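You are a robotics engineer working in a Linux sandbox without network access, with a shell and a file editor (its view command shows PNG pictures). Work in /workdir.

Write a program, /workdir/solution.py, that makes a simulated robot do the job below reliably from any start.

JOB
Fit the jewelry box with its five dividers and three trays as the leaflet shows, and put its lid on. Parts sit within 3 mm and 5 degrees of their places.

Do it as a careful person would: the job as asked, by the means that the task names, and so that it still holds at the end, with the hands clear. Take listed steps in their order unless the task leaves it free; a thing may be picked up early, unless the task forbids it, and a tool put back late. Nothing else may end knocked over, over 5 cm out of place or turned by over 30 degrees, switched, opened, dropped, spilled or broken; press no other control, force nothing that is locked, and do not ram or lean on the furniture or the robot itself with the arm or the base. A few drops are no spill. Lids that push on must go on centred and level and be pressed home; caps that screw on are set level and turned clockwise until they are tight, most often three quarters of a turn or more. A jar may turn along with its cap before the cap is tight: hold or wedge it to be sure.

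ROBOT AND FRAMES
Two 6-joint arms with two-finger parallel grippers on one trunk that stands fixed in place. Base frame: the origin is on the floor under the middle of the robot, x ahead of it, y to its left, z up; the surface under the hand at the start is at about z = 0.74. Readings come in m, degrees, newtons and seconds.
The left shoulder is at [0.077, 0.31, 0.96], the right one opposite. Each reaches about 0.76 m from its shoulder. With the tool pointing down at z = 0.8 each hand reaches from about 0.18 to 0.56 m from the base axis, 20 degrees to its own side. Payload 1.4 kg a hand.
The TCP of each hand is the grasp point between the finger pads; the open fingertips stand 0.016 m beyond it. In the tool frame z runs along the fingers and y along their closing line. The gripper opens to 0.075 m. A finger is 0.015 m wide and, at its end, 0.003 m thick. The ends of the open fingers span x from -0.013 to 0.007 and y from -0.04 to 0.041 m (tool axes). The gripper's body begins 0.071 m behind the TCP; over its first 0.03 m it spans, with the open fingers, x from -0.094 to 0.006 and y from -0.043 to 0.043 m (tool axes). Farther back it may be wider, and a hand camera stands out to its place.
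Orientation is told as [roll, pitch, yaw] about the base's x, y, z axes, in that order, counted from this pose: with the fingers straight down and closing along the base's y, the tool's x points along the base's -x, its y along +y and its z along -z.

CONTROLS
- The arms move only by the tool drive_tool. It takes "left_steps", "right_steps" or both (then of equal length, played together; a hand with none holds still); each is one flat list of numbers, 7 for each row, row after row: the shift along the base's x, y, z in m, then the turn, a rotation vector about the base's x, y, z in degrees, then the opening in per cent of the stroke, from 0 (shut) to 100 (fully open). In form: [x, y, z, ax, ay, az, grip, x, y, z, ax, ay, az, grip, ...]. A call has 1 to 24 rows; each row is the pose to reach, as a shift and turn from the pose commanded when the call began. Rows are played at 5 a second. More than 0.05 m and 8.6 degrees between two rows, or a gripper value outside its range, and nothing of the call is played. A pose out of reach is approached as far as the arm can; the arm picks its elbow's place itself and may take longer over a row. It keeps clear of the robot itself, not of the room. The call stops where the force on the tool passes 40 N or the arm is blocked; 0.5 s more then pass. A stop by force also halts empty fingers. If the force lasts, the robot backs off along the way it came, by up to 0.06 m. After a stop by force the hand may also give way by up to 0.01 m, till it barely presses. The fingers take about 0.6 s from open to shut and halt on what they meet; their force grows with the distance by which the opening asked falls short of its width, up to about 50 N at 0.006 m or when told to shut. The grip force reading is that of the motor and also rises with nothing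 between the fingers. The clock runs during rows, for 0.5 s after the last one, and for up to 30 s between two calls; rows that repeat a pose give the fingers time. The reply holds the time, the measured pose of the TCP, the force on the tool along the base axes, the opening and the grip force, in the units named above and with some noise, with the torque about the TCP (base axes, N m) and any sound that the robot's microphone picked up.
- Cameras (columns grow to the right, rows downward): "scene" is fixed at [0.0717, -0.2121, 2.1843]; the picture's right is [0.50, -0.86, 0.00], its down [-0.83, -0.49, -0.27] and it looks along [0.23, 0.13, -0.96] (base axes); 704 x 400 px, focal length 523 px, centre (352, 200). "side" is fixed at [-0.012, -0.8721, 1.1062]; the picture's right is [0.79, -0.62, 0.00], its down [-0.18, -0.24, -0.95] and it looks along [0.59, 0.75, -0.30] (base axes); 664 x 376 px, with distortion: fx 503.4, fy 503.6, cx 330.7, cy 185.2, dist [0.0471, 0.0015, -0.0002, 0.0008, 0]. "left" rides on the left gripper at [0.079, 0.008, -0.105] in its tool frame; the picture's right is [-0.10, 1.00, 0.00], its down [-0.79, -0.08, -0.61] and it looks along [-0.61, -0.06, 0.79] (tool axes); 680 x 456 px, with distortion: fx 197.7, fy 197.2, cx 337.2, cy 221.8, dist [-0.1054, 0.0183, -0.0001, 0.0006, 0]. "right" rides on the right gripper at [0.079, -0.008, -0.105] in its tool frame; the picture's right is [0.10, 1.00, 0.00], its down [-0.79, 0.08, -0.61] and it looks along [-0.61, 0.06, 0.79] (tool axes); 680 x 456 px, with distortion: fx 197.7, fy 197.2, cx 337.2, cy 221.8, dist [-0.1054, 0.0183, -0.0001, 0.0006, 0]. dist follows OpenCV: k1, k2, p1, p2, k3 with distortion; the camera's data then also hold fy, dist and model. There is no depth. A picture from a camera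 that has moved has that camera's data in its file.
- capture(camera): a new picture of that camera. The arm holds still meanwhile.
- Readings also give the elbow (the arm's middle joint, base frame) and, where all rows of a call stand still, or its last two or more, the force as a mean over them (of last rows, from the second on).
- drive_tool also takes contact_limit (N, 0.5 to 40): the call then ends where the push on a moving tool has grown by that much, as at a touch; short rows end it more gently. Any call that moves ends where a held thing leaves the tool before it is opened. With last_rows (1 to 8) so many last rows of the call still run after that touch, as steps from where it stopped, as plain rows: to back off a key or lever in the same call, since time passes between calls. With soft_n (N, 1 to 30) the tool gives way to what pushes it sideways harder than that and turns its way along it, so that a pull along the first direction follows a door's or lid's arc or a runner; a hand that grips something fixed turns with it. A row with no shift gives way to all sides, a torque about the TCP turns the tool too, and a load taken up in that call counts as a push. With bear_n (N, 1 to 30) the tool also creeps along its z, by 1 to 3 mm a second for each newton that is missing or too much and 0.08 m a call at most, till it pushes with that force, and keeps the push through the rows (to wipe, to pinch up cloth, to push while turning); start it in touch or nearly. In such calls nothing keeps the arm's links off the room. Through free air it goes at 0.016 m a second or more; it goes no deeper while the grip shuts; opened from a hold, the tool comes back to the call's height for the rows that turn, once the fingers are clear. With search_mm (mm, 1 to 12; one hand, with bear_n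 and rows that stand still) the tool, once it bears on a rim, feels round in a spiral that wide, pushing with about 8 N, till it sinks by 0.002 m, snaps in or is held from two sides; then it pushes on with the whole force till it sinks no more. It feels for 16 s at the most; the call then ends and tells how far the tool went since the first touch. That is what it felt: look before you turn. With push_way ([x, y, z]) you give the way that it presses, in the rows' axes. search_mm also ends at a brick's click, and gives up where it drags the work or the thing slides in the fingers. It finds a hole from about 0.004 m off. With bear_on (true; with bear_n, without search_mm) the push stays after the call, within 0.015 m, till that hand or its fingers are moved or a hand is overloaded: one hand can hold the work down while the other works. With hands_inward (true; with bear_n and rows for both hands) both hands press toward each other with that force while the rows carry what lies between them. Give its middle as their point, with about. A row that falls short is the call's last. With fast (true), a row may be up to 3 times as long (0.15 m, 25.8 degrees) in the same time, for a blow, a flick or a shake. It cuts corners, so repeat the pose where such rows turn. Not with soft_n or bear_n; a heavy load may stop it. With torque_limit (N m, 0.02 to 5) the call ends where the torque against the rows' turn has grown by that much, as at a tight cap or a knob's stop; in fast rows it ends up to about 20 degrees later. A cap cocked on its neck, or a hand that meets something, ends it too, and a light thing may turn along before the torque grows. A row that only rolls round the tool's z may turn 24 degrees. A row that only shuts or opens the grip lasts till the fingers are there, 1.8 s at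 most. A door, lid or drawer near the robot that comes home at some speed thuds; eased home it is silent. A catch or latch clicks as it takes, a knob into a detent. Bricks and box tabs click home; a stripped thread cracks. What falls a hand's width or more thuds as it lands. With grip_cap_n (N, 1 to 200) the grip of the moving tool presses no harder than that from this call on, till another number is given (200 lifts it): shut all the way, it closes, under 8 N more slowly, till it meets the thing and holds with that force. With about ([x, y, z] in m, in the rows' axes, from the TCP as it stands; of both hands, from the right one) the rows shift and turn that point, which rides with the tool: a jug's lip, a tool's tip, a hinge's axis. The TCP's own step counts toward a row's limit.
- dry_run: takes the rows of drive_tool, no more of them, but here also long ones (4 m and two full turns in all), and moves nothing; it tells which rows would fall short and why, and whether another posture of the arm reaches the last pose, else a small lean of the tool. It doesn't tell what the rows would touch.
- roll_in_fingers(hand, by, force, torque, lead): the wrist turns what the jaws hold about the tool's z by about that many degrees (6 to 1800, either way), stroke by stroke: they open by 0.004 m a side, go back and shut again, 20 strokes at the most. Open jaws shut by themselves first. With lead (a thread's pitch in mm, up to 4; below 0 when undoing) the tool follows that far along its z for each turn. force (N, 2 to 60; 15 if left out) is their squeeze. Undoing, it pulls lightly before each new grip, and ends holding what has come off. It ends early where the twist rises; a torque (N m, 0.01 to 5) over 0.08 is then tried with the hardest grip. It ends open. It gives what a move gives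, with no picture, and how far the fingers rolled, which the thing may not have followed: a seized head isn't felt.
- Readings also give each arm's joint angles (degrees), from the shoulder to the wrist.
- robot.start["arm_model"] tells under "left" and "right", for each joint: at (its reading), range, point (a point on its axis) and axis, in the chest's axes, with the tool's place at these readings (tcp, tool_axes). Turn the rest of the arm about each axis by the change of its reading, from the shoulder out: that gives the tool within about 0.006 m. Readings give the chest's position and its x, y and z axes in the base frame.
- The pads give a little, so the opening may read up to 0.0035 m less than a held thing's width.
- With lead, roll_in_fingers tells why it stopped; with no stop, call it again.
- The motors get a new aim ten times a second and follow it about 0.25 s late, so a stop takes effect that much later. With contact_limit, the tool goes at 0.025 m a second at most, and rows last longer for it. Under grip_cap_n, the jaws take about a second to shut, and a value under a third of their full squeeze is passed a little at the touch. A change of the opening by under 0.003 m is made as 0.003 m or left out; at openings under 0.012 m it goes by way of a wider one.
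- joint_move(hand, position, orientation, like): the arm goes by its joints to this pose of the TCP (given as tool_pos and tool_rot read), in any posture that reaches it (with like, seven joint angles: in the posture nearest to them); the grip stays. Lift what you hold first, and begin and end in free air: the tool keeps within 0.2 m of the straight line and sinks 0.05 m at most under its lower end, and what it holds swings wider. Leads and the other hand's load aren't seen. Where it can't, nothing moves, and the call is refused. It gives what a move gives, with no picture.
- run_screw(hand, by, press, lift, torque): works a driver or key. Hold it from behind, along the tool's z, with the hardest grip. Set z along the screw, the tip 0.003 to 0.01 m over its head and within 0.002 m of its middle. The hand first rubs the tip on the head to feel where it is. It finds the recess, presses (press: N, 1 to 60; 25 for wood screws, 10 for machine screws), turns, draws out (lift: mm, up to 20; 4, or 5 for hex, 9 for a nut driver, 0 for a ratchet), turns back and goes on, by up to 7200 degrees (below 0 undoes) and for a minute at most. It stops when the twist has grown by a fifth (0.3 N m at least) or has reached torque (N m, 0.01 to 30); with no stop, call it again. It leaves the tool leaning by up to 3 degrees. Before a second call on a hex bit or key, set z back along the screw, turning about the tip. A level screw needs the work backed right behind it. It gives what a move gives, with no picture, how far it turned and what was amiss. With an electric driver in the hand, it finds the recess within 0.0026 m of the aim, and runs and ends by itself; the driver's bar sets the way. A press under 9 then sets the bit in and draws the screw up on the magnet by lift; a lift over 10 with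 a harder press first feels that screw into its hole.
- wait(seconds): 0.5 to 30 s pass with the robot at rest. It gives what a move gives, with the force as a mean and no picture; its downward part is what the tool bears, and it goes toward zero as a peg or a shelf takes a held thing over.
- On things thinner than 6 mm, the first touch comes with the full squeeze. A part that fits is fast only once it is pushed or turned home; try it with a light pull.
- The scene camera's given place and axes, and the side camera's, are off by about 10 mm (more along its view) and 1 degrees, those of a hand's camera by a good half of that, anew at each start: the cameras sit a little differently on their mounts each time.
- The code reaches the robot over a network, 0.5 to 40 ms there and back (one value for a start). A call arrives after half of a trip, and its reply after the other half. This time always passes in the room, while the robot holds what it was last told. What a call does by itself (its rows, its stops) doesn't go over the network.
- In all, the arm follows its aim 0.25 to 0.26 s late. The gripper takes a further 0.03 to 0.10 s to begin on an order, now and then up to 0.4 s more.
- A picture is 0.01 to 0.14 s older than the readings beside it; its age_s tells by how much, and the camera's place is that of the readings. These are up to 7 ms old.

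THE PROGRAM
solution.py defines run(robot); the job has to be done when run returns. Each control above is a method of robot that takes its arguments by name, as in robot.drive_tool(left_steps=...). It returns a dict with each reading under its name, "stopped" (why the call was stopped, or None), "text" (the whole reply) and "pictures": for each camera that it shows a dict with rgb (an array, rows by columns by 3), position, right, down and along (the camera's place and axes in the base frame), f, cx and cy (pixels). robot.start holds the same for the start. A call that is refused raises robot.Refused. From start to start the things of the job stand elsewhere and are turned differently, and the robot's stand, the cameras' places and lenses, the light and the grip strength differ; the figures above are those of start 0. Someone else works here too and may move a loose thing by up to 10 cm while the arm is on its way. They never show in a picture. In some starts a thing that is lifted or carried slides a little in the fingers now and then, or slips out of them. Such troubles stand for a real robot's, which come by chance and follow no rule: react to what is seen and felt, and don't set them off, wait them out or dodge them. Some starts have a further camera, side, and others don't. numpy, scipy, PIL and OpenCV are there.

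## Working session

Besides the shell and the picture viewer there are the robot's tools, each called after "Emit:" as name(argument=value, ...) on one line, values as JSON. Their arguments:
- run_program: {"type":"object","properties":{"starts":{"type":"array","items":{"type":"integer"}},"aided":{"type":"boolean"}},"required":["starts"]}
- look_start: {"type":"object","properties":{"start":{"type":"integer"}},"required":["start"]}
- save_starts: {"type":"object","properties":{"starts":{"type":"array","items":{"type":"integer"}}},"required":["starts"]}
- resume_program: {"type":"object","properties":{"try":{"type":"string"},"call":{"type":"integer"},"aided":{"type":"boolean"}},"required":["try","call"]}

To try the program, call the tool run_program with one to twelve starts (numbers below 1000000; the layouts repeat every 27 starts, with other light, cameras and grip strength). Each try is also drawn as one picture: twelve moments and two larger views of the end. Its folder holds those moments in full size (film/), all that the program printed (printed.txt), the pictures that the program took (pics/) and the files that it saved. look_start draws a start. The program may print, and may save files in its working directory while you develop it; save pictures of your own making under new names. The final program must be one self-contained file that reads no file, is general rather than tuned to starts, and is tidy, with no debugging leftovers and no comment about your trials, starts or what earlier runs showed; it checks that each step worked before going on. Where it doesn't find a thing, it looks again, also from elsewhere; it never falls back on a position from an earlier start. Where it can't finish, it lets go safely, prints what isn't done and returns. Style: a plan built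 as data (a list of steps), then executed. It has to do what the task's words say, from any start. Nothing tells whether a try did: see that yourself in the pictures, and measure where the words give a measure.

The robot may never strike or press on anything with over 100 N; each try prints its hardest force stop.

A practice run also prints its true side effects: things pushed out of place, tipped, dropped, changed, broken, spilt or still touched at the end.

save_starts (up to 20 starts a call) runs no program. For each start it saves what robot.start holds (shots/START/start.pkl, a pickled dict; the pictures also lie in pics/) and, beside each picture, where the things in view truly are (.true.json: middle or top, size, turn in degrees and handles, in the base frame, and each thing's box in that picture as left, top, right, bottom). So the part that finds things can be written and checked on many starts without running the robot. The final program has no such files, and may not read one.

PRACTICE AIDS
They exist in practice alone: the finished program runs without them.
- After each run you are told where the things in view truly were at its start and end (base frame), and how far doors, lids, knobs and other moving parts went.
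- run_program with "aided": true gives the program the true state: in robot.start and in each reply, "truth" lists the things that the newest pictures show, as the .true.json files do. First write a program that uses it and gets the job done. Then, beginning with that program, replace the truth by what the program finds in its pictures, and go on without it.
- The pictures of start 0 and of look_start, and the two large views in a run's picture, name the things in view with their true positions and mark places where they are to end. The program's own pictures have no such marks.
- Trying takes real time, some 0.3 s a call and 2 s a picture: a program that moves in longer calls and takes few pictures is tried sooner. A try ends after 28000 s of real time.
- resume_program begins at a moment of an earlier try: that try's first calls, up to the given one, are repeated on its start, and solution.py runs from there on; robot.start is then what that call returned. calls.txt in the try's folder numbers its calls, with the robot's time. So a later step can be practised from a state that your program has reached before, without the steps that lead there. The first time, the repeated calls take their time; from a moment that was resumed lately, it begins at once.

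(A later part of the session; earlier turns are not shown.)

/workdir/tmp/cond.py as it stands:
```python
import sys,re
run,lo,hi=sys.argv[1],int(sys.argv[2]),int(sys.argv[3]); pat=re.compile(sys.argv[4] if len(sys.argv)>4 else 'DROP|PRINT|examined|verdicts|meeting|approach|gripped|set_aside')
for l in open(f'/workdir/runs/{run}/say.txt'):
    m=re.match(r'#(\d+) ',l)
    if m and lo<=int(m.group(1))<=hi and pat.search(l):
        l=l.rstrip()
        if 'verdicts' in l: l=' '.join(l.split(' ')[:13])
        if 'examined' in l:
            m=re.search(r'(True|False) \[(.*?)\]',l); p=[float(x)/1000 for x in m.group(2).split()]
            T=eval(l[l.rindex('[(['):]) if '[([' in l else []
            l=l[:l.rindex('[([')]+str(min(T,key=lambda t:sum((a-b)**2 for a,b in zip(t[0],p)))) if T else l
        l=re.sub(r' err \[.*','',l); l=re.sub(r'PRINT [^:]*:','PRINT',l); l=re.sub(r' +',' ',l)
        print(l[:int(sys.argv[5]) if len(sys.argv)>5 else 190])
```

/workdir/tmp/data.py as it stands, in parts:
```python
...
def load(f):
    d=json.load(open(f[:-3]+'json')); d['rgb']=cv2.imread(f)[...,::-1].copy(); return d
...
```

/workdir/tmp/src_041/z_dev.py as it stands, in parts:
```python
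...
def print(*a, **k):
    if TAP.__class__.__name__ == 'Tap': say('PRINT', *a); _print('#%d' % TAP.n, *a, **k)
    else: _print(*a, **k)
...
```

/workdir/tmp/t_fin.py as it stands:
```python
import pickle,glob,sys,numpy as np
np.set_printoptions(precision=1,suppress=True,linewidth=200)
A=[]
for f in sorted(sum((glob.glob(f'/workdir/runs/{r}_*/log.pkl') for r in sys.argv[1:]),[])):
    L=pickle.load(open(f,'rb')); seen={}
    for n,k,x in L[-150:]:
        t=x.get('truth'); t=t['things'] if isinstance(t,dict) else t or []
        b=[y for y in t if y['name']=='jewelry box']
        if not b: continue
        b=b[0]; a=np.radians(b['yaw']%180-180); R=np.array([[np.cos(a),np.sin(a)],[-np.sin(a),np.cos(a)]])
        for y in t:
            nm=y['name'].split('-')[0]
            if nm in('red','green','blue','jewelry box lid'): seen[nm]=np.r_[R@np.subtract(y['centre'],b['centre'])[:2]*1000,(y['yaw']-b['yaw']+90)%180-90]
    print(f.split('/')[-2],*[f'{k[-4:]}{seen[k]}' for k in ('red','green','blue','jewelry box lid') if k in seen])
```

Emit:
run_program(starts=[179,180,181,182,183,184,185,186,187,188,189,190], aided=true)

```text
start 179: the program ran to its end; ended at 1133 s after 938 calls; force stops 0; side effects: none; picture: runs/042_start179/film.png
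truly, at the start (base frame, m): jewelry box middle [0.521, 0.017, 0.771], turned -87.0 degrees; long divider middle [0.546, 0.3, 0.763], turned -93.0 degrees; long divider middle [0.594, 0.298, 0.763], turned -93.0 degrees; short divider middle [0.402, 0.307, 0.763], turned -93.0 degrees; short divider middle [0.45, 0.305, 0.763], turned -93.0 degrees; short divider middle [0.498, 0.303, 0.763], turned -93.0 degrees; red-lined tray middle [0.489, -0.344, 0.758], turned 141.0 degrees; green-lined tray middle [0.369, -0.094, 0.749], turned 161.0 degrees; blue-lined tray middle [0.535, -0.555, 0.749], turned 91.0 degrees; jewelry box lid middle [0.68, -0.387, 0.766], turned -119.0 degrees; divider board middle [0.522, 0.302, 0.749], turned -93.0 degrees; tray board middle [0.53, -0.325, 0.744], turned -90.0 degrees
truly, at the end (base frame, m): jewelry box middle [0.406, 0.019, 0.771], turned -90.0 degrees; long divider middle [0.386, 0.019, 0.762], turned 90.0 degrees; long divider middle [0.427, 0.019, 0.762], turned 90.0 degrees; short divider middle [0.407, -0.026, 0.762], turned -180.0 degrees; short divider middle [0.407, 0.019, 0.762], turned -180.0 degrees; short divider middle [0.406, 0.064, 0.762], turned 180.0 degrees; red-lined tray middle [0.406, 0.078, 0.785], turned -90.0 degrees; green-lined tray middle [0.406, 0.019, 0.785], turned 90.0 degrees; blue-lined tray middle [0.406, -0.04, 0.785], turned -90.0 degrees; jewelry box lid middle [0.405, 0.02, 0.814], turned -90.0 degrees; tray board middle [0.53, -0.325, 0.744], turned -90.0 degrees; divider board middle [0.522, 0.301, 0.749], turned -93.0 degrees
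#104 fit the far long divider: the left arm stopped: stopped in row 4 (left hand): the held thing left the tool; the commanded pose is now the measured one
#238 fit the near long divider: the fingers missed the long
#938 done
#938 end t=1132 real=1596

start 180: the program ran to its end; ended at 1200 s after 1151 calls; force stops 0; side effects: none; picture: runs/042_start180/film.png
truly, at the start (base frame, m): jewelry box middle [0.445, 0.078, 0.771], turned -67.0 degrees; long divider middle [0.562, 0.388, 0.763], turned -92.0 degrees; long divider middle [0.61, 0.387, 0.763], turned -92.0 degrees; short divider middle [0.418, 0.392, 0.763], turned -92.0 degrees; short divider middle [0.466, 0.391, 0.763], turned -92.0 degrees; short divider middle [0.514, 0.389, 0.763], turned -92.0 degrees; red-lined tray middle [0.408, -0.301, 0.758], turned 71.0 degrees; green-lined tray middle [0.418, -0.099, 0.757], turned 100.0 degrees; blue-lined tray middle [0.441, -0.423, 0.754], turned 110.0 degrees; jewelry box lid middle [0.658, -0.308, 0.766], turned -73.0 degrees; tray board middle [0.52, -0.236, 0.744], turned -84.0 degrees; divider board middle [0.538, 0.389, 0.749], turned -92.0 degrees
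truly, at the end (base frame, m): jewelry box middle [0.399, 0.046, 0.771], turned -76.0 degrees; long divider middle [0.418, 0.051, 0.762], turned -77.0 degrees; long divider middle [0.379, 0.041, 0.762], turned -77.0 degrees; short divider middle [0.409, 0.002, 0.762], turned -166.0 degrees; short divider middle [0.399, 0.046, 0.762], turned -166.0 degrees; short divider middle [0.388, 0.09, 0.762], turned -167.0 degrees; red-lined tray middle [0.385, 0.103, 0.785], turned 104.0 degrees; green-lined tray middle [0.398, 0.046, 0.785], turned 104.0 degrees; blue-lined tray middle [0.412, -0.012, 0.785], turned -76.0 degrees; jewelry box lid middle [0.399, 0.046, 0.814], turned -76.0 degrees; divider board middle [0.54, 0.389, 0.749], turned -92.0 degrees
#576 put the green tray in the middle: the green is not where it was
#611 put the green tray in the middle: the green is not where it was
#1031 put the lid on: the lid does not pass the rim
#1151 done
#1151 end t=1200 real=1785

start 181: the program ran to its end; ended at 786 s after 788 calls; force stops 0; side effects: none; picture: runs/042_start181/film.png
truly, at the start (base frame, m): jewelry box middle [0.518, -0.023, 0.771], turned -117.0 degrees; long divider middle [0.543, 0.306, 0.763], turned -85.0 degrees; long divider middle [0.59, 0.31, 0.763], turned -85.0 degrees; short divider middle [0.399, 0.295, 0.763], turned -85.0 degrees; short divider middle [0.447, 0.298, 0.763], turned -85.0 degrees; short divider middle [0.495, 0.302, 0.763], turned -85.0 degrees; red-lined tray middle [0.415, -0.443, 0.758], turned 27.0 degrees; green-lined tray middle [0.295, -0.189, 0.754], turned 51.0 degrees; blue-lined tray middle [0.413, -0.327, 0.758], turned -94.0 degrees; jewelry box lid middle [0.575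, -0.338, 0.766], turned -94.0 degrees; tray board middle [0.495, -0.333, 0.744], turned -94.0 degrees; divider board middle [0.519, 0.304, 0.749], turned -85.0 degrees
truly, at the end (base frame, m): jewelry box middle [0.406, -0.003, 0.771], turned -101.0 degrees; long divider middle [0.426, -0.007, 0.762], turned 79.0 degrees; long divider middle [0.386, 0.001, 0.762], turned 79.0 degrees; short divider middle [0.397, -0.047, 0.762], turned 169.0 degrees; short divider middle [0.406, -0.003, 0.762], turned 169.0 degrees; short divider middle [0.414, 0.041, 0.762], turned 169.0 degrees; red-lined tray middle [0.417, 0.055, 0.785], turned 79.0 degrees; green-lined tray middle [0.406, -0.003, 0.785], turned 79.0 degrees; blue-lined tray middle [0.394, -0.061, 0.785], turned -101.0 degrees; jewelry box lid middle [0.406, -0.003, 0.814], turned -101.0 degrees; tray board middle [0.495, -0.333, 0.744], turned -94.0 degrees; divider board middle [0.519, 0.304, 0.749], turned -85.0 degrees
#788 done
#788 end t=786 real=1175

start 182: the program ran to its end; ended at 806 s after 793 calls; force stops 0; side effects: none; picture: runs/042_start182/film.png
truly, at the start (base frame, m): jewelry box middle [0.447, 0.097, 0.771], turned -116.0 degrees; long divider middle [0.546, 0.407, 0.763], turned -82.0 degrees; long divider middle [0.593, 0.414, 0.763], turned -82.0 degrees; short divider middle [0.403, 0.386, 0.763], turned -82.0 degrees; short divider middle [0.451, 0.393, 0.763], turned -82.0 degrees; short divider middle [0.498, 0.4, 0.763], turned -82.0 degrees; red-lined tray middle [0.446, -0.41, 0.754], turned -112.0 degrees; green-lined tray middle [0.643, 0.004, 0.749], turned 162.0 degrees; blue-lined tray middle [0.431, -0.283, 0.758], turned 78.0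 degrees; jewelry box lid middle [0.658, -0.303, 0.766], turned -64.0 degrees; tray board middle [0.545, -0.233, 0.744], turned -91.0 degrees; divider board middle [0.522, 0.404, 0.749], turned -82.0 degrees
truly, at the end (base frame, m): jewelry box middle [0.401, 0.042, 0.771], turned -81.0 degrees; long divider middle [0.421, 0.046, 0.762], turned 100.0 degrees; long divider middle [0.38, 0.039, 0.762], turned 100.0 degrees; short divider middle [0.408, -0.002, 0.762], turned -171.0 degrees; short divider middle [0.401, 0.042, 0.762], turned -170.0 degrees; short divider middle [0.394, 0.087, 0.762], turned -171.0 degrees; red-lined tray middle [0.392, 0.1, 0.785], turned -81.0 degrees; green-lined tray middle [0.401, 0.042, 0.785], turned 99.0 degrees; blue-lined tray middle [0.41, -0.015, 0.785], turned 99.0 degrees; jewelry box lid middle [0.4, 0.043, 0.814], turned 100.0 degrees; divider board middle [0.524, 0.404, 0.749], turned -82.0 degrees
#793 done
#793 end t=806 real=1235

start 183: the program ran to its end; ended at 784 s after 787 calls; force stops 0; side effects: none; picture: runs/042_start183/film.png
truly, at the start (base frame, m): jewelry box middle [0.488, 0.072, 0.771], turned -90.0 degrees; long divider middle [0.541, 0.397, 0.763], turned -101.0 degrees; long divider middle [0.588, 0.388, 0.763], turned -101.0 degrees; short divider middle [0.399, 0.425, 0.763], turned -101.0 degrees; short divider middle [0.446, 0.416, 0.763], turned -101.0 degrees; short divider middle [0.493, 0.406, 0.763], turned -101.0 degrees; red-lined tray middle [0.473, -0.412, 0.755], turned 3.0 degrees; green-lined tray middle [0.344, -0.106, 0.758], turned 74.0 degrees; blue-lined tray middle [0.411, -0.27, 0.758], turned -61.0 degrees; jewelry box lid middle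 [0.595, -0.22, 0.766], turned -83.0 degrees; divider board middle [0.517, 0.402, 0.749], turned -101.0 degrees; tray board middle [0.516, -0.23, 0.744], turned -83.0 degrees
truly, at the end (base frame, m): jewelry box middle [0.333, 0.073, 0.771], turned -91.0 degrees; long divider middle [0.354, 0.072, 0.762], turned 89.0 degrees; long divider middle [0.313, 0.073, 0.762], turned -91.0 degrees; short divider middle [0.332, 0.028, 0.762], turned 179.0 degrees; short divider middle [0.333, 0.073, 0.762], turned 179.0 degrees; short divider middle [0.334, 0.117, 0.762], turned 179.0 degrees; red-lined tray middle [0.335, 0.133, 0.785], turned 89.0 degrees; green-lined tray middle [0.333, 0.072, 0.785], turned 89.0 degrees; blue-lined tray middle [0.332, 0.013, 0.785], turned 89.0 degrees; jewelry box lid middle [0.334, 0.073, 0.814], turned -91.0 degrees; divider board middle [0.518, 0.402, 0.749], turned -101.0 degrees
#787 done
#787 end t=784 real=1197

start 184: the program ran to its end; ended at 766 s after 782 calls; force stops 0; side effects: none; picture: runs/042_start184/film.png
truly, at the start (base frame, m): jewelry box middle [0.466, 0.167, 0.771], turned -78.0 degrees; long divider middle [0.55, 0.446, 0.763], turned -90.0 degrees; long divider middle [0.598, 0.446, 0.763], turned -90.0 degrees; short divider middle [0.406, 0.445, 0.763], turned -90.0 degrees; short divider middle [0.454, 0.445, 0.763], turned -90.0 degrees; short divider middle [0.502, 0.446, 0.763], turned -90.0 degrees; red-lined tray middle [0.299, -0.308, 0.749], turned 48.0 degrees; green-lined tray middle [0.462, -0.025, 0.755], turned 91.0 degrees; blue-lined tray middle [0.453, -0.177, 0.758], turned -90.0 degrees; jewelry box lid middle [0.692, -0.216, 0.766], turned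 -30.0 degrees; tray board middle [0.535, -0.177, 0.744], turned -90.0 degrees
truly, at the end (base frame, m): jewelry box middle [0.345, 0.119, 0.771], turned -79.0 degrees; long divider middle [0.365, 0.123, 0.762], turned -79.0 degrees; long divider middle [0.325, 0.115, 0.762], turned -79.0 degrees; short divider middle [0.353, 0.075, 0.762], turned -169.0 degrees; short divider middle [0.345, 0.119, 0.762], turned -169.0 degrees; short divider middle [0.336, 0.163, 0.762], turned 11.0 degrees; red-lined tray middle [0.334, 0.177, 0.785], turned 101.0 degrees; green-lined tray middle [0.345, 0.12, 0.785], turned 101.0 degrees; blue-lined tray middle [0.356, 0.061, 0.785], turned -79.0 degrees; jewelry box lid middle [0.345, 0.119, 0.814], turned 101.0 degrees; divider board middle [0.527, 0.446, 0.749], turned -90.0 degrees
#782 done
#782 end t=766 real=1161

start 185: the program ran to its end; ended at 882 s after 894 calls; force stops 0; side effects: none; picture: runs/042_start185/film.png
truly, at the start (base frame, m): jewelry box middle [0.459, -0.042, 0.771], turned -65.0 degrees; long divider middle [0.557, 0.261, 0.763], turned -84.0 degrees; long divider middle [0.605, 0.266, 0.763], turned -84.0 degrees; short divider middle [0.414, 0.245, 0.763], turned -84.0 degrees; short divider middle [0.462, 0.25, 0.763], turned -84.0 degrees; short divider middle [0.509, 0.255, 0.763], turned -84.0 degrees; red-lined tray middle [0.632, -0.227, 0.758], turned 79.0 degrees; green-lined tray middle [0.369, -0.22, 0.758], turned -85.0 degrees; blue-lined tray middle [0.434, -0.345, 0.758], turned -95.0 degrees; jewelry box lid middle [0.632, -0.433, 0.766], turned -91.0 degrees; tray board middle [0.516, -0.352, 0.744], turned -95.0 degrees; divider board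 middle [0.533, 0.258, 0.749], turned -84.0 degrees
truly, at the end (base frame, m): jewelry box middle [0.378, -0.007, 0.771], turned -101.0 degrees; long divider middle [0.399, -0.01, 0.762], turned 79.0 degrees; long divider middle [0.358, -0.003, 0.762], turned 79.0 degrees; short divider middle [0.37, -0.051, 0.762], turned 169.0 degrees; short divider middle [0.379, -0.007, 0.762], turned 169.0 degrees; short divider middle [0.387, 0.037, 0.762], turned 169.0 degrees; red-lined tray middle [0.39, 0.052, 0.785], turned 79.0 degrees; green-lined tray middle [0.379, -0.008, 0.785], turned -101.0 degrees; blue-lined tray middle [0.367, -0.065, 0.785], turned -101.0 degrees; jewelry box lid middle [0.379, -0.006, 0.814], turned -101.0 degrees; tray board middle [0.516, -0.352, 0.744], turned -95.0 degrees; divider board middle [0.535, 0.258, 0.749], turned -84.0 degrees
#805 put the lid on: the right arm stopped: stopped in row 13 (right hand): the held thing left the tool; the commanded pose is now the measured one
#894 done
#894 end t=882 real=1256

start 186: the program ran to its end; ended at 786 s after 777 calls; force stops 0; side effects: none; picture: runs/042_start186/film.png
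truly, at the start (base frame, m): jewelry box middle [0.466, 0.037, 0.771], turned -97.0 degrees; long divider middle [0.544, 0.347, 0.763], turned -100.0 degrees; long divider middle [0.591, 0.339, 0.763], turned -100.0 degrees; short divider middle [0.402, 0.371, 0.763], turned -100.0 degrees; short divider middle [0.449, 0.363, 0.763], turned -100.0 degrees; short divider middle [0.496, 0.355, 0.763], turned -100.0 degrees; red-lined tray middle [0.395, -0.401, 0.758], turned 178.0 degrees; green-lined tray middle [0.414, -0.119, 0.755], turned 89.0 degrees; blue-lined tray middle [0.415, -0.276, 0.758], turned -92.0 degrees; jewelry box lid middle [0.573, -0.252, 0.766], turned 79.0 degrees; tray board middle [0.497, -0.279, 0.744], turned -92.0 degrees; divider board middle [0.52, 0.351, 0.749], turned -100.0 degrees
truly, at the end (base frame, m): jewelry box middle [0.37, 0.046, 0.771], turned -92.0 degrees; long divider middle [0.391, 0.045, 0.762], turned 88.0 degrees; long divider middle [0.35, 0.047, 0.762], turned -92.0 degrees; short divider middle [0.369, 0.001, 0.762], turned 178.0 degrees; short divider middle [0.37, 0.046, 0.762], turned 178.0 degrees; short divider middle [0.372, 0.091, 0.762], turned 178.0 degrees; red-lined tray middle [0.372, 0.104, 0.785], turned -92.0 degrees; green-lined tray middle [0.37, 0.047, 0.785], turned 88.0 degrees; blue-lined tray middle [0.367, -0.013, 0.785], turned -92.0 degrees; jewelry box lid middle [0.37, 0.047, 0.814], turned 88.0 degrees; divider board middle [0.52, 0.351, 0.749], turned -100.0 degrees; tray board middle [0.497, -0.279, 0.744], turned -92.0 degrees
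#777 done
#777 end t=786 real=1225

start 187: the program ran to its end; ended at 1202 s after 1098 calls; force stops 0; side effects: none; picture: runs/042_start187/film.png
truly, at the start (base frame, m): jewelry box middle [0.549, 0.094, 0.771], turned -113.0 degrees; long divider middle [0.617, 0.385, 0.763], turned -90.0 degrees; long divider middle [0.665, 0.385, 0.763], turned -90.0 degrees; short divider middle [0.473, 0.385, 0.763], turned -90.0 degrees; short divider middle [0.521, 0.385, 0.763], turned -90.0 degrees; short divider middle [0.569, 0.385, 0.763], turned -90.0 degrees; red-lined tray middle [0.368, -0.313, 0.756], turned -96.0 degrees; green-lined tray middle [0.36, -0.041, 0.753], turned 86.0 degrees; blue-lined tray middle [0.45, -0.182, 0.758], turned 72.0 degrees; jewelry box lid middle [0.7, -0.264, 0.766], turned 27.0 degrees; tray board middle [0.548, -0.221, 0.744], turned -94.0 degrees; divider board middle [0.593, 0.385, 0.749], turned -90.0 degrees
truly, at the end (base frame, m): jewelry box middle [0.363, 0.117, 0.771], turned -93.0 degrees; long divider middle [0.383, 0.116, 0.762], turned -93.0 degrees; long divider middle [0.342, 0.118, 0.762], turned -93.0 degrees; short divider middle [0.36, 0.072, 0.762], turned 177.0 degrees; short divider middle [0.365, 0.162, 0.762], turned -3.0 degrees; short divider middle [0.362, 0.117, 0.762], turned 177.0 degrees; red-lined tray middle [0.366, 0.177, 0.785], turned -93.0 degrees; green-lined tray middle [0.362, 0.117, 0.785], turned 87.0 degrees; blue-lined tray middle [0.359, 0.058, 0.785], turned 87.0 degrees; jewelry box lid middle [0.363, 0.118, 0.814], turned 87.0 degrees; divider board middle [0.584, 0.384, 0.749], turned -91.0 degrees
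#313 fit the middle short divider: the left arm stopped: stopped in row 4 (left hand): the held thing left the tool; the commanded pose is now the measured one
#674 fit the left short divider: the short does not go down
#773 put the red tray on the left: the right arm stopped: stopped in row 14 (right hand): the held thing left the tool; the commanded pose is now the measured one
#1098 done
#1098 end t=1202 real=1761

start 188: the program ran to its end; ended at 778 s after 788 calls; force stops 0; side effects: none; picture: runs/042_start188/film.png
truly, at the start (base frame, m): jewelry box middle [0.48, 0.145, 0.771], turned -109.0 degrees; long divider middle [0.565, 0.462, 0.763], turned -92.0 degrees; long divider middle [0.613, 0.461, 0.763], turned -92.0 degrees; short divider middle [0.422, 0.467, 0.763], turned -92.0 degrees; short divider middle [0.47, 0.466, 0.763], turned -92.0 degrees; short divider middle [0.518, 0.464, 0.763], turned -92.0 degrees; red-lined tray middle [0.463, -0.182, 0.758], turned 152.0 degrees; green-lined tray middle [0.322, -0.074, 0.749], turned -174.0 degrees; blue-lined tray middle [0.572, -0.036, 0.758], turned 113.0 degrees; jewelry box lid middle [0.668, -0.206, 0.766], turned 8.0 degrees; tray board middle [0.543, -0.15, 0.744], turned -89.0 degrees; divider board middle [0.541, 0.463, 0.749], turned -92.0 degrees
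truly, at the end (base frame, m): jewelry box middle [0.323, 0.093, 0.771], turned -90.0 degrees; long divider middle [0.343, 0.094, 0.762], turned -90.0 degrees; long divider middle [0.302, 0.093, 0.762], turned -90.0 degrees; short divider middle [0.323, 0.049, 0.762], turned -180.0 degrees; short divider middle [0.323, 0.093, 0.762], turned -180.0 degrees; short divider middle [0.323, 0.138, 0.762], turned -180.0 degrees; red-lined tray middle [0.323, 0.152, 0.785], turned -90.0 degrees; green-lined tray middle [0.323, 0.093, 0.785], turned 91.0 degrees; blue-lined tray middle [0.324, 0.036, 0.785], turned 91.0 degrees; jewelry box lid middle [0.323, 0.094, 0.814], turned 90.0 degrees; divider board middle [0.544, 0.463, 0.749], turned -92.0 degrees
#788 done
#788 end t=778 real=1153

start 189: the program ran to its end; ended at 745 s after 786 calls; force stops 0; side effects: none; picture: runs/042_start189/film.png
truly, at the start (base frame, m): jewelry box middle [0.486, -0.009, 0.771], turned -102.0 degrees; long divider middle [0.557, 0.311, 0.763], turned -97.0 degrees; long divider middle [0.604, 0.306, 0.763], turned -97.0 degrees; short divider middle [0.414, 0.328, 0.763], turned -97.0 degrees; short divider middle [0.461, 0.322, 0.763], turned -97.0 degrees; short divider middle [0.509, 0.317, 0.763], turned -97.0 degrees; red-lined tray middle [0.432, -0.477, 0.756], turned -172.0 degrees; green-lined tray middle [0.54, -0.197, 0.758], turned -105.0 degrees; blue-lined tray middle [0.392, -0.286, 0.758], turned -50.0 degrees; jewelry box lid middle [0.648, -0.368, 0.766], turned 12.0 degrees; divider board middle [0.533, 0.314, 0.749], turned -97.0 degrees; tray board middle [0.52, -0.313, 0.744], turned -87.0 degrees
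truly, at the end (base frame, m): jewelry box middle [0.409, -0.006, 0.771], turned -101.0 degrees; long divider middle [0.429, -0.01, 0.762], turned 79.0 degrees; long divider middle [0.389, -0.002, 0.762], turned -101.0 degrees; short divider middle [0.401, -0.05, 0.762], turned 169.0 degrees; short divider middle [0.409, -0.006, 0.762], turned 169.0 degrees; short divider middle [0.417, 0.038, 0.762], turned 169.0 degrees; red-lined tray middle [0.42, 0.052, 0.785], turned -101.0 degrees; green-lined tray middle [0.409, -0.007, 0.785], turned -101.0 degrees; blue-lined tray middle [0.398, -0.064, 0.785], turned 79.0 degrees; jewelry box lid middle [0.409, -0.006, 0.814], turned 79.0 degrees; tray board middle [0.52, -0.313, 0.744], turned -87.0 degrees; divider board middle [0.533, 0.314, 0.749], turned -97.0 degrees
#786 done
#786 end t=745 real=1130

start 190: the program ran to its end; ended at 967 s after 959 calls; force stops 0; side effects: none; picture: runs/042_start190/film.png
truly, at the start (base frame, m): jewelry box middle [0.503, 0.11, 0.771], turned -72.0 degrees; long divider middle [0.594, 0.389, 0.763], turned -92.0 degrees; long divider middle [0.642, 0.387, 0.763], turned -92.0 degrees; short divider middle [0.45, 0.395, 0.763], turned -92.0 degrees; short divider middle [0.498, 0.393, 0.763], turned -92.0 degrees; short divider middle [0.546, 0.391, 0.763], turned -92.0 degrees; red-lined tray middle [0.545, -0.28, 0.758], turned 35.0 degrees; green-lined tray middle [0.683, 0.01, 0.749], turned -117.0 degrees; blue-lined tray middle [0.471, -0.121, 0.758], turned 48.0 degrees; jewelry box lid middle [0.706, -0.259, 0.766], turned 78.0 degrees; tray board middle [0.579, -0.215, 0.744], turned -92.0 degrees; divider board middle [0.57,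 0.39, 0.749], turned -92.0 degrees
truly, at the end (base frame, m): jewelry box middle [0.376, 0.08, 0.771], turned -81.0 degrees; long divider middle [0.397, 0.083, 0.762], turned -81.0 degrees; long divider middle [0.356, 0.077, 0.762], turned -81.0 degrees; short divider middle [0.383, 0.036, 0.762], turned -171.0 degrees; short divider middle [0.376, 0.08, 0.762], turned -171.0 degrees; short divider middle [0.37, 0.125, 0.762], turned -171.0 degrees; red-lined tray middle [0.367, 0.137, 0.785], turned 98.0 degrees; green-lined tray middle [0.377, 0.079, 0.785], turned -81.0 degrees; blue-lined tray middle [0.385, 0.02, 0.785], turned 99.0 degrees; jewelry box lid middle [0.377, 0.081, 0.814], turned 99.0 degrees; divider board middle [0.57, 0.39, 0.749], turned -93.0 degrees
#702 put the green tray in the middle: the green does not go down
#959 done
#959 end t=967 real=1451
```

```bash
cd /workdir; python tmp/t_fin.py 042; python tmp/cond.py 042_start190 590 790 '.' 250 | head -90
```

```text
042_start179 red[-59.   0.   0.] reen[0. 0. 0.] blue[59. -0.  0.]  lid[-1. -1.  0.]
042_start180 red[-58.7   0.2   0. ] reen[-0.2 -1.   0. ] blue[59.4 -1.4  0. ]  lid[0. 0. 0.]
042_start181 red[-59.   -0.3   0. ] reen[0. 0. 0.] blue[59.2 -0.7  0. ]  lid[0. 0. 0.]
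042_start182 red[-58.7   0.2   0. ] reen[0. 0. 0.] blue[57.7 -0.   0. ]  lid[-1.1 -0.8  1. ]
042_start183 red[-60.   1.   0.] reen[1. 0. 0.] blue[60.  0.  0.]  lid[-0.  1.  0.]
042_start184 red[-59.    0.3   0. ] reen[-1.   0.2  0. ] blue[59.  -0.3  0. ]  lid[0. 0. 0.]
042_start185 red[-60.2   0.5   0. ] reen[0.8 1.2 0. ] blue[59.   0.3  0. ]  lid[-1.2  0.8  0. ]
042_start186 red[-58.  -0.   0.] reen[-1. -0.  0.] blue[59.1 -0.9  0. ]  lid[-1. -0.  0.]
042_start187 red[-60.1  -0.1   0. ] reen[ 0.1 -1.   0. ] blue[59.1 -0.9  0. ]  lid[-1.  -0.1  0. ]
042_start188 red[-59.   0.   0.] reen[0. 0. 1.] blue[57.  1.  1.]  lid[-1.  0.  0.]
042_start189 red[-59.   -0.3   0. ] reen[1.  0.2 0. ] blue[59.   0.3  0. ]  lid[0. 0. 0.]
042_start190 red[-57.7   0.   -1. ] reen[1.1 0.8 0. ] blue[60.7 -0.5  0. ]  lid[-0.8  1.1  0. ]
#593 look L:green 0.96/322/s3
#596 look L:green 0.98/341/s1
#606 look L:green 0.90/173/s2
#607 gripped w 2.9 miss [-0.8 2.1 -0.4 -0.2 -0.2 0. ]
#611 look L:green 0.96/128/s1
#611 hold [ 0.7 -0.2 -0.1 -1.1 -0.5 -0.5] w 2.9
#614 look R:box 0.93/511/s1
#618 watch L:green 0.98/103/s0 R:box 0.94/440/s0 L:box 0.93/406/s2 R:green 0.91/98/s5 rel [-2.5 -1.5 43.9 -1.7 2. -1.7] ERR [-0.1 0.4 0.9]
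#627 watch L:green 0.95/119/s0 R:box 0.94/430/s1 L:box 0.94/431/s1 R:green 0.87/117/s1 rel [ 3.4 0.4 35.3 0.2 -0.3 0.2] ERR [0.1 1. 0.3]
#634 watch L:green 0.92/115/s0 R:box 0.95/426/s0 L:box 0.95/422/s0 R:green 0.88/101/s2 rel [ 3. -0. 29.9 0.1 0. -0.2] ERR [-0.3 0.5 0.9]
#640 lower True 6 2.8,-0.0,28.3|-0.2 f0.9 ; 3.3,0.3,27.0|-0.2 f0.8 ; 3.5,0.5,25.1|-0.2 f0.5 ; 3.4,0.4,24.3|-0.1 f0.7 ; 3.7,1.3,22.4|-0.0 f-0.5 ; 3.4,0.9,20.8|-0.0 f-0.9 F [ 0.6 0.5 -0.5]
#643 watch L:green 0.96/87/s0 R:box 0.96/448/s0 L:box 0.96/397/s0 R:green 0.89/123/s3 rel [ 3.7 0.7 20.6 -0.1 0.2 -0.1] ERR [-0.7 0.5 0.6]
#648 lower True 5 3.7,0.5,19.2|-0.1 f0.1 ; 3.6,0.2,18.3|-0.0 f-0.1 ; 2.8,0.8,17.5|0.1 f0.6 ; 2.4,0.7,16.0|0.1 f0.3 ; 2.6,-0.1,14.0|0.1 f1.6 F [0.5 0.6 2. ]
#651 lower False 3 1.5,0.6,9.4|0.2 f3.3 ; 1.0,1.3,8.9|0.2 f5.3 F [-2.8 -0.8 5.7]
#651 lower False 0 F [-2.8 -0.8 5.7]
#654 watch L:green 0.96/56/s0 R:box 0.96/410/s0 L:box 0.97/344/s1 R:green 0.89/116/s1 rel [ 2.2 0.6 9.4 0.4 -0.4 0. ] ERR [-0.2 0.9 0.4]
#654 wiggle
#655 lower True 0 F [ 0.4 -1.4 2.4]
#657 lower False 2 5.1,0.9,8.6|-0.2 f3.3 ; 5.5,0.7,7.6|-0.2 f5.7 F [-1.7 -0.8 6.1]
#660 watch L:green 1.00/44/s0 R:box 0.90/422/s0 L:box 0.92/333/s1 R:green 0.90/121/s0 rel [ 6.7 0.3 7.6 0.2 -1.3 -0.3] ERR [0.2 0.4 0.6]
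#661 wiggle
#662 lower True 0 F [ 1.2 -0.1 1.1]
#664 lower False 2 -1.2,-1.0,8.9|0.1 f4.8 ; -0.6,-0.9,8.4|0.1 f7.2 F [-1.8 -0.2 7.6]
#664 lower False 0 F [-1.8 -0.2 7.6]
#667 watch L:green 0.97/43/s0 R:box 0.94/422/s1 L:box 0.96/338/s0 R:green 0.87/118/s0 rel [ 0.1 -0.5 8.5 -0.1 0.2 0.3] ERR [0. 0.5 0.5]
#667 wiggle
#668 lower True 0 F [-1.2 -2.2 2.9]
#669 lower False 1 3.1,0.4,7.6|-0.1 f5.0 F [-1.9 -1.7 5.4]
#672 watch L:green 1.00/42/s0 R:box 0.90/423/s0 L:box 0.91/335/s0 R:green 0.85/118/s0 rel [ 3.6 0.1 7.4 -0.1 -0.7 -0.1] ERR [0.3 0.7 0.4]
#673 wiggle
#674 lower True 0 F [-0.2 -0.5 -0.3]
#676 lower False 0 F [-2.1 -1.1 5.6]
#679 watch L:green 0.97/43/s0 R:box 0.94/422/s0 L:box 0.94/334/s0 R:green 0.85/121/s0 rel [ 1.2 0.6 8.5 0.2 -0.2 0.1] ERR [0.9 0.6 0.5]
#679 wiggle
#680 lower True 0 F [-0.1 0.2 2. ]
#683 lower False 3 5.1,0.4,7.4|-0.4 f3.1 ; 5.2,0.7,6.4|-0.2 f6.8 F [-3. -0.3 7.2]
#686 watch L:green 1.00/42/s0 R:box 0.88/422/s0 L:box 0.89/331/s0 R:green 0.90/114/s0 rel [ 5.5 0.6 6.3 0. -0.9 -0.3] ERR [0. 0.5 0.3]
#687 wiggle
#688 lower True 0 F [ 0.9 -1.1 1.9]
#691 lower False 0 F [-3.2 -1.2 7.5]
#694 watch L:green 1.00/43/s0 R:box 0.91/426/s0 L:box 0.91/326/s0 R:green 0.81/119/s0 rel [ 1.5 0. 7.9 0.3 -0.3 -0.1] ERR [ 0.2 0.2 -0.1]
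#694 wiggle
#695 lower True 0 F [-1.2 0.1 2.9]
#697 lower False 2 2.6,0.9,7.2|-0.4 f4.0 ; 3.3,0.7,6.1|-0.3 f6.9 F [-2.2 -0.9 7.3]
#700 watch L:green 1.00/38/s0 R:box 0.88/418/s0 L:box 0.85/331/s0 R:green 0.87/120/s0 rel [ 3.4 0.4 5.8 0.2 -0.4 -0.3] ERR [-0.1 -0. -0.2]
#701 wiggle
#702 PRINT the green does not go down
#707 survey box(376,72,-79) rack(567,395,-92) board(583,-215,88) blue(472,-122,49) lid(713,-260,79)
#707 ==== put_in ('green', -0.3, 0, 0, (3, 2)) t=706 real=1088
#709 look L:green 0.94/99/s1
#709 hold [ 1. -0.2 -0.3 -0.5 0.6 -0. ] w 2.9
#712 look R:box 0.90/544/s0
#717 watch L:green 0.96/90/s0 L:box 0.90/415/s0 R:box 0.86/402/s0 R:green 0.87/177/s3 rel [-2.3 -2.2 46.5 -1.6 0.8 -1.1] ERR [-0.1 -0.4 0.5]
#726 watch L:green 0.98/78/s1 R:box 0.88/411/s0 L:box 0.94/425/s0 R:green 0.93/220/s2 rel [ 4.2 0.8 35. 0.3 -0.4 0.1] ERR [0.7 0.3 0. ]
#732 watch L:green 0.97/95/s0 R:box 0.89/434/s0 L:box 0.94/406/s0 R:green 0.94/184/s1 rel [ 3.3 0.2 30.7 0.1 -0.1 -0. ] ERR [ 0.9 -0.4 0.7]
#739 lower True 7 2.4,0.3,29.3|0.1 f-1.0 ; 3.0,-0.1,27.4|-0.0 f-0.1 ; 3.2,0.5,25.9|0.0 f-0.9 ; 3.2,-0.2,24.4|0.0 f0.4 ; 2.6,-1.3,21.8|-0.1 f-0.8 ; 2.7,-0.2,21.5|0.0 f-0.9 ; 3.1,0.3,19.6|0.0 f0.2 F [-0.3 -0.5 1.3]
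#742 watch L:green 0.98/60/s0 R:box 0.90/425/s0 L:box 0.96/394/s0 R:green 0.90/222/s1 rel [ 3.4 0.3 19.8 0. 0.2 -0. ] ERR [ 1. -0.3 -0.2]
#746 lower True 4 2.6,0.4,18.5|-0.0 f0.5 ; 1.3,0.8,17.6|0.1 f-0.3 ; 1.6,0.6,15.9|0.1 f0.4 ; 1.6,0.6,15.6|0.1 f-0.1 F [0. 0.4 1. ]
#748 lower False 0 F [-3.3 0.4 5.5]
#751 watch L:green 1.00/45/s0 R:box 0.87/427/s0 L:box 0.95/336/s0 R:green 0.93/211/s1 rel [ 2.6 0.6 8.7 0.3 -0.5 -0.1] ERR [ 1. -0.2 -0.3]
#751 wiggle
#752 lower True 0 F [-0.6 -0.8 0.8]
#759 lower False 7 2.7,0.2,1.0|-0.0 f1.5 ; 2.4,0.8,0.4|0.1 f5.6 F [-5.1 -0.3 6.7]
#762 watch L:green?- R:box 0.91/444/s0 L:box 0.95/300/s0 R:green 0.90/183/s0 rel [ 2.7 0.7 0.6 0.5 -0.5 -0. ] ERR [ 1.1 -0.2 0.6]
#763 lower True 0 F [ 0.2 -1.8 -1.8]
#769 lower False 6 0.9,0.3,0.3|0.3 f3.5 ; 0.8,0.6,0.0|0.1 f8.0 F [-4.8 -1. 9.1]
#772 watch L:green?- R:box 0.90/444/s1 L:box 0.95/299/s1 R:green 0.89/191/s0 rel [ 2.2 0.7 0.4 0.4 -0.2 0.1] ERR [ 0.7 -0.2 0.4]
#773 lower True 0 F [ 0.9 -2. -1.8]
#777 lower False 4 -0.1,0.0,0.6|0.1 f2.5 ; 0.0,-0.2,0.4|0.1 f5.0 F [-3.1 -1.2 6.1]
#780 watch L:green?- R:box 0.89/459/s5 L:box 0.97/309/s1 R:green 0.90/203/s0 rel [ 1.8 0.3 0.3 0.1 -0.1 0.4] ERR [ 0.3 -0.5 0.3]
#786 watch L:box 0.95/465/s6 R:box 0.45/418/s4>0.87/388/s0 L:green 0.99/226/s1 R:green 0.95/208/s1 rel [ 2.1 0. 0.1 0.7 -0.1 0.1] ERR [-0.2 0.2 0.1]
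#786 truth [('long ', 0.2, 20.2, 22.0, 0), ('long ', -0.2, -20.2, 22.0, 0), ('short', 45.5, -0.1, 22.0, 0), ('short', 0.0, 0.0, 22.0, 0), ('short', -45.5, 0.1, 22.0, 0), ('red-l', -56.7, -0.1, 45.0, 0), ('green', 2.0, -0.3, 45.0, 0)]
#786 ==== put_in ('blue', 59.4, 0, 0, (-1.5, 0.3)) t=785 real=1207
#786 approach blue right pitch 10 roll 0 w 6.0 cost 0.0 [ 472. -122.2 745.2] 49
#789 look R:blue 1.00/376/s2
```

```bash
cd /workdir; cat tmp/t_fin.py; for r in 032 034 037 038 039; do python tmp/t_fin.py $r; done 2>&1 | awk '{print}' | cut -c1-130
```

```text
import pickle,glob,sys,numpy as np
np.set_printoptions(precision=1,suppress=True,linewidth=200)
A=[]
for f in sorted(sum((glob.glob(f'/workdir/runs/{r}_*/log.pkl') for r in sys.argv[1:]),[])):
    L=pickle.load(open(f,'rb')); seen={}
    for n,k,x in L[-150:]:
        t=x.get('truth'); t=t['things'] if isinstance(t,dict) else t or []
        b=[y for y in t if y['name']=='jewelry box']
        if not b: continue
        b=b[0]; a=np.radians(b['yaw']%180-180); R=np.array([[np.cos(a),np.sin(a)],[-np.sin(a),np.cos(a)]])
        for y in t:
            nm=y['name'].split('-')[0]
            if nm in('red','green','blue','jewelry box lid'): seen[nm]=np.r_[R@np.subtract(y['centre'],b['centre'])[:2]*1000,(y['yaw']-b['yaw']+90)%180-90]
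    print(f.split('/')[-2],*[f'{k[-4:]}{seen[k]}' for k in ('red','green','blue','jewelry box lid') if k in seen])
032_start119 red[-58.9   0.2  -1. ] reen[ 0.8 -1.2  0. ] blue[59.7 -1.4  0. ]  lid[0.2 1.  0. ]
032_start120 red[ 414.4 -125.4   55. ] reen[ 101.9 -136.4   75. ] blue[303.1 -60.7 -16. ]  lid[326.3  93.  -24. ]
032_start121 red[-59.4   0.7  -1. ] reen[0. 0. 0.] blue[58.7 -1.8  0. ]  lid[-0.8 -1.2  0. ]
032_start122 red[-59.2   0.3   0. ] reen[0. 0. 0.] blue[59.  -1.3  0. ]  lid[0. 0. 0.]
032_start123 red[-58.    1.1   0. ] reen[1.2 0.8 0. ] blue[59.2 -0.3  0. ]  lid[-0.8  1.2  0. ]
032_start124 red[-59.   -0.8   0. ] reen[0. 0. 0.] blue[58.   0.9  0. ]  lid[-1.   0.2  0. ]
032_start125 red[-58.2   0.9  -1. ] reen[ 0.  0. -1.] blue[57.9  1.1  0. ]  lid[-1.  -0.2  0. ]
032_start126 red[-60.6   0.7   0. ] reen[0. 0. 0.] blue[58.7 -0.2  0. ]  lid[-1.   0.2  0. ]
032_start127 red[-60.   -0.5   0. ] reen[0. 0. 0.] blue[60.   0.5  0. ]  lid[-1.  -0.2  0. ]
032_start128 red[-58.7   0.2   0. ] reen[1.1 0.8 0. ] blue[59.8  0.6  1. ]  lid[0. 0. 0.]
032_start129 red[-58.5   0.9   0. ] reen[0. 0. 0.] blue[59.   1.3  0. ]  lid[-0.2  1.   0. ]
032_start130 red[-59.   -0.1   0. ] reen[1. 0. 0.] blue[60.1 -0.9  0. ]  lid[-0.  1.  0.]
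034_start131 red[-57.9   1.    0. ] reen[0.8 1.1 0. ] blue[158.1  50.3  14. ]  lid[386.  318.3   8. ]
034_start132 red[412.2  -5.8  89. ] reen[130.9   8.3   0. ] blue[285.8  12.   -1. ]  lid[259.1 169.5 -10. ]
034_start133 red[-59.7   0.6   0. ] reen[1.  0.2 0. ] blue[60.4  0.6  0. ]  lid[1.  0.2 0. ]
034_start134 red[-58.5   0.9   0. ] reen[-0.2  1.   0. ] blue[59.   1.3  0. ]  lid[1.  0.2 0. ]
034_start135 red[481.7 121.1 -71. ] reen[186.3 173.7  -4. ] blue[301.9  45.4  51. ]  lid[334.5 312.6 -67. ]
034_start136 red[-60.    0.5   0. ] reen[-2.   0.4  0. ] blue[58.1 -0.1  0. ]  lid[-0.8  1.2  0. ]
034_start137 red[-60.2  -0.5   0. ] reen[-2.  -0.4  0. ] blue[58.2  0.1  0. ]  lid[-1.2  0.8  0. ]
034_start138 red[-59.4   0.7   0. ] reen[-0.2  1.  -1. ] blue[60.2  0.5  0. ]  lid[ 0.  0. -1.]
034_start139 red[-59.8   0.6   0. ] reen[-0.2  1.   0. ] blue[58.7  0.2  0. ]  lid[-0.2  1.   0. ]
034_start140 red[ 447.3 -122.7   -1. ] reen[194.9  27.1 -35. ] blue[322.5 -60.4 -65. ]  lid[433.9 136.8  30. ]
034_start141 red[525.3 132.7  11. ] reen[216.3 -48.6  16. ] blue[349.3  47.5  -5. ]  lid[320.  345.4 -60. ]
034_start142 red[423.3 115.3 -12. ] reen[156.6  14.5  -5. ] blue[297.7  71.7  86. ]  lid[341.4 348.3  38. ]
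037_start143 red[-60.   0.   0.] reen[1. 1. 0.] blue[60. -0.  0.]  lid[0. 1. 0.]
037_start144 red[-60.2  -0.5   0. ] reen[0. 0. 0.] blue[58.2  0.1  0. ]  lid[-1.2  0.8  0. ]
037_start145 red[-59.9   0.5   0. ] reen[1.  0.2 0. ] blue[60.6  0.7  0. ]  lid[-0.2  1.   0. ]
037_start146 red[-59.7   1.4   0. ] reen[ 0.8 -1.2  0. ] blue[58.7 -1.2  0. ]  lid[-0.2 -1.   0. ]
037_start147 red[-21.4   0.5   1. ] reen[1.2 0.8 1. ] blue[306.5 -53.9 -15. ]  lid[327.  100.2 -23. ]
037_start148 red[-59.4  -0.4   0. ] reen[-0.2  1.   0. ] blue[59.4  0.4  0. ]  lid[0. 0. 1.]
037_start149 red[-59.8   1.4   0. ] reen[-0.8  1.2  0. ] blue[59.2  0.7  0. ]  lid[-1.   0.2  0. ]
037_start150 red[-59.2  -0.7   0. ] reen[-0.2 -1.   0. ] blue[60.  -0.5  0. ]  lid[0. 0. 0.]
037_start151 red[-58.9   0.8   0. ] reen[-1.  -0.2  0. ] blue[60.6  0.7  0. ]  lid[-0.2  1.   0. ]
037_start152 red[-59.   2.   0.] reen[-1.  0. -1.] blue[59.  1.  0.]  lid[0. 0. 0.]
037_start153 red[-58.5   1.2  -1. ] reen[ 0.7 -1.2  0. ] blue[59.4 -1.4  0. ]  lid[0. 0. 0.]
037_start154 red[-58.2  -0.1   0. ] reen[0. 0. 0.] blue[58.2  0.1  0. ]  lid[0. 0. 0.]
038_start155 red[-59.7   1.4   0. ] reen[1.2 0.8 0. ] blue[59.8 -0.4  0. ]  lid[-0.8  1.2  0. ]
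038_start156 red[-60.6   0.4   0. ] reen[0. 0. 0.] blue[59.2  1.4  0. ]  lid[-0.2  1.   0. ]
038_start157 red[-60.    0.5  -1. ] reen[-2.   0.4  0. ] blue[59.2  0.7  0. ]  lid[-0.8  1.2  0. ]
038_start158 red[-60.2   0.5   1. ] reen[-0.2  1.   0. ] blue[58.8  1.3  1. ]  lid[-1.  -0.2  0. ]
038_start159 red[-59.6   1.6   0. ] reen[0. 0. 0.] blue[59.2  0.3  0. ]  lid[-0.2  1.   0. ]
038_start160 red[-59.4   0.7   0. ] reen[0. 0. 0.] blue[59.2  0.3  0. ]  lid[-1.  -0.2  0. ]
038_start161 red[-59.8  -0.4   0. ] reen[-1.2  0.8  0. ] blue[59.8  0.4  0. ]  lid[-1.  -0.2  0. ]
038_start162 red[-60.2   0.5   0. ] reen[-0.2  1.   0. ] blue[60.2 -0.5  0. ]  lid[-0.2  1.   0. ]
038_start163 red[-58.   -0.9   0. ] reen[0. 0. 0.] blue[59.   0.8  0. ]  lid[-1.2 -0.8  0. ]
038_start164 red[-59.   0.  -1.] reen[-1.  0. -1.] blue[58. -1.  0.]  lid[0. 1. 0.]
038_start165 red[-57.8   2.1   0. ] reen[ 0.  0. -1.] blue[59.2 -0.3  0. ]  lid[-1.   0.2 -1. ]
038_start166 red[-59.8   0.6   0. ] reen[ 0.  0. -1.] blue[59.8 -0.6  0. ]  lid[-1.  -0.2  0. ]
039_start167 red[-59.2   0.3   0. ] reen[0. 0. 0.] blue[59.2 -0.3  0. ]  lid[0. 0. 0.]
039_start168 red[-59.   -0.3   0. ] reen[0. 0. 0.] blue[59.   0.3  0. ]  lid[0. 0. 1.]
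039_start169 red[436.7  52.  -20. ] reen[159.5 -10.9 -13. ] blue[307.2  26.1  78. ]  lid[388.9 293.9  30. ]
039_start170 red[-59.4   0.4   0. ] reen[0. 0. 0.] blue[59.4 -0.4  0. ]  lid[0. 0. 0.]
039_start171 red[-60.4   0.4   0. ] reen[-2.2  0.6  0. ] blue[58.   1.1  0. ]  lid[-1.2  0.8  0. ]
039_start172 red[-59.9   0.5   0. ] reen[-0.7 -1.2  0. ] blue[58.7  0.2  0. ]  lid[-1.2  0.7  0. ]
039_start173 red[161.3  22.3  10. ] reen[  92.4 -127.   -77. ] blue[288.9   2.9 -11. ]  lid[399.7 147.8  -8. ]
039_start174 red[-58.2   1.1   0. ] reen[-0.2 -1.   0. ] blue[58.5 -0.2  0. ]  lid[-0.7  1.2  0. ]
039_start175 red[-59.4   0.7   0. ] reen[0. 0. 0.] blue[58.5 -0.9  0. ]  lid[-1.  -0.2  0. ]
039_start176 red[-58.1   0.1  -1. ] reen[0. 0. 0.] blue[58.8 -1.3  0. ]  lid[0. 0. 0.]
039_start177 red[-58.   -0.9   0. ] reen[1.2 0.8 0. ] blue[59.   0.8  0. ]  lid[0. 0. 0.]
039_start178 red[-58.7   1.2   0. ] reen[-1.   0.2  0. ] blue[58.9 -0.2  0. ]  lid[0. 0. 0.]
```

Emit:
look_start(start=21)

```text
time_s: 0.0
left_tool_pos: [0.2916, 0.1655, 1.0019]
left_tool_rot: [0.1, -0.5, -0.5]
left_force: [0.4, 0.5, 1.6]
left_torque: [0.02, -0.02, 0.05]
left_gripper_width: 0.075
left_grasp_force: 0.0
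left_joint angles: [26.2, 7.4, 0.0, 91.7, 80.5, 90.3, 25.6]
left_elbow: [0.1081, 0.276, 1.2221]
right_tool_pos: [0.2614, -0.0838, 1.0028]
right_tool_rot: [0.1, -0.4, 0.5]
right_force: [0.1, 0.0, 0.7]
right_torque: [0.01, -0.02, -0.01]
right_gripper_width: 0.075
right_grasp_force: 0.1
right_joint angles: [41.5, 11.9, 0.0, 86.1, 81.6, 90.2, 41.0]
right_elbow: [0.1158, -0.251, 1.218]
chest position: [0.0001, -0.0001, 0.9599]
chest axes: [[1.0, 0.0, 0.0], [0.0, 1.0, 0.0], [0.0, 0.0, 1.0]]
pictures: runs/043_start21/pics/000_scene.png, runs/043_start21/pics/000_right.png, runs/043_start21/pics/000_left.png, runs/043_start21/pics/000_side.png
```

```bash
cd /workdir; ls runs/043_start21/pics runs/043_start21; cat runs/043_start21/pics/000_scene.true.json 2>/dev/null | python -c "
import json,sys
d=json.load(sys.stdin)
print([k for k in d]); print(d['things'][6])
for k in d:
    if k!='things': print(k,d[k])
"
```

```text
runs/043_start21:
pics

runs/043_start21/pics:
000_left.json
000_left.png
000_right.json
000_right.png
000_scene.json
000_scene.png
000_side.json
000_side.pngTraceback (most recent call last):
  File "<string>", line 3, in <module>
    d=json.load(sys.stdin)
    return loads(fp.read(),
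        cls=cls, object_hook=object_hook,
        parse_float=parse_float, parse_int=parse_int,
        parse_constant=parse_constant, object_pairs_hook=object_pairs_hook, **kw)
    return _default_decoder.decode(s)
           ~~~~~~~~~~~~~~~~~~~~~~~^^^
    obj, end = self.raw_decode(s, idx=_w(s, 0).end())
               ~~~~~~~~~~~~~~~^^^^^^^^^^^^^^^^^^^^^^^
    raise JSONDecodeError("Expecting value", s, err.value) from None
json.decoder.JSONDecodeError: Expecting value: line 1 column 1 (char 0)
```

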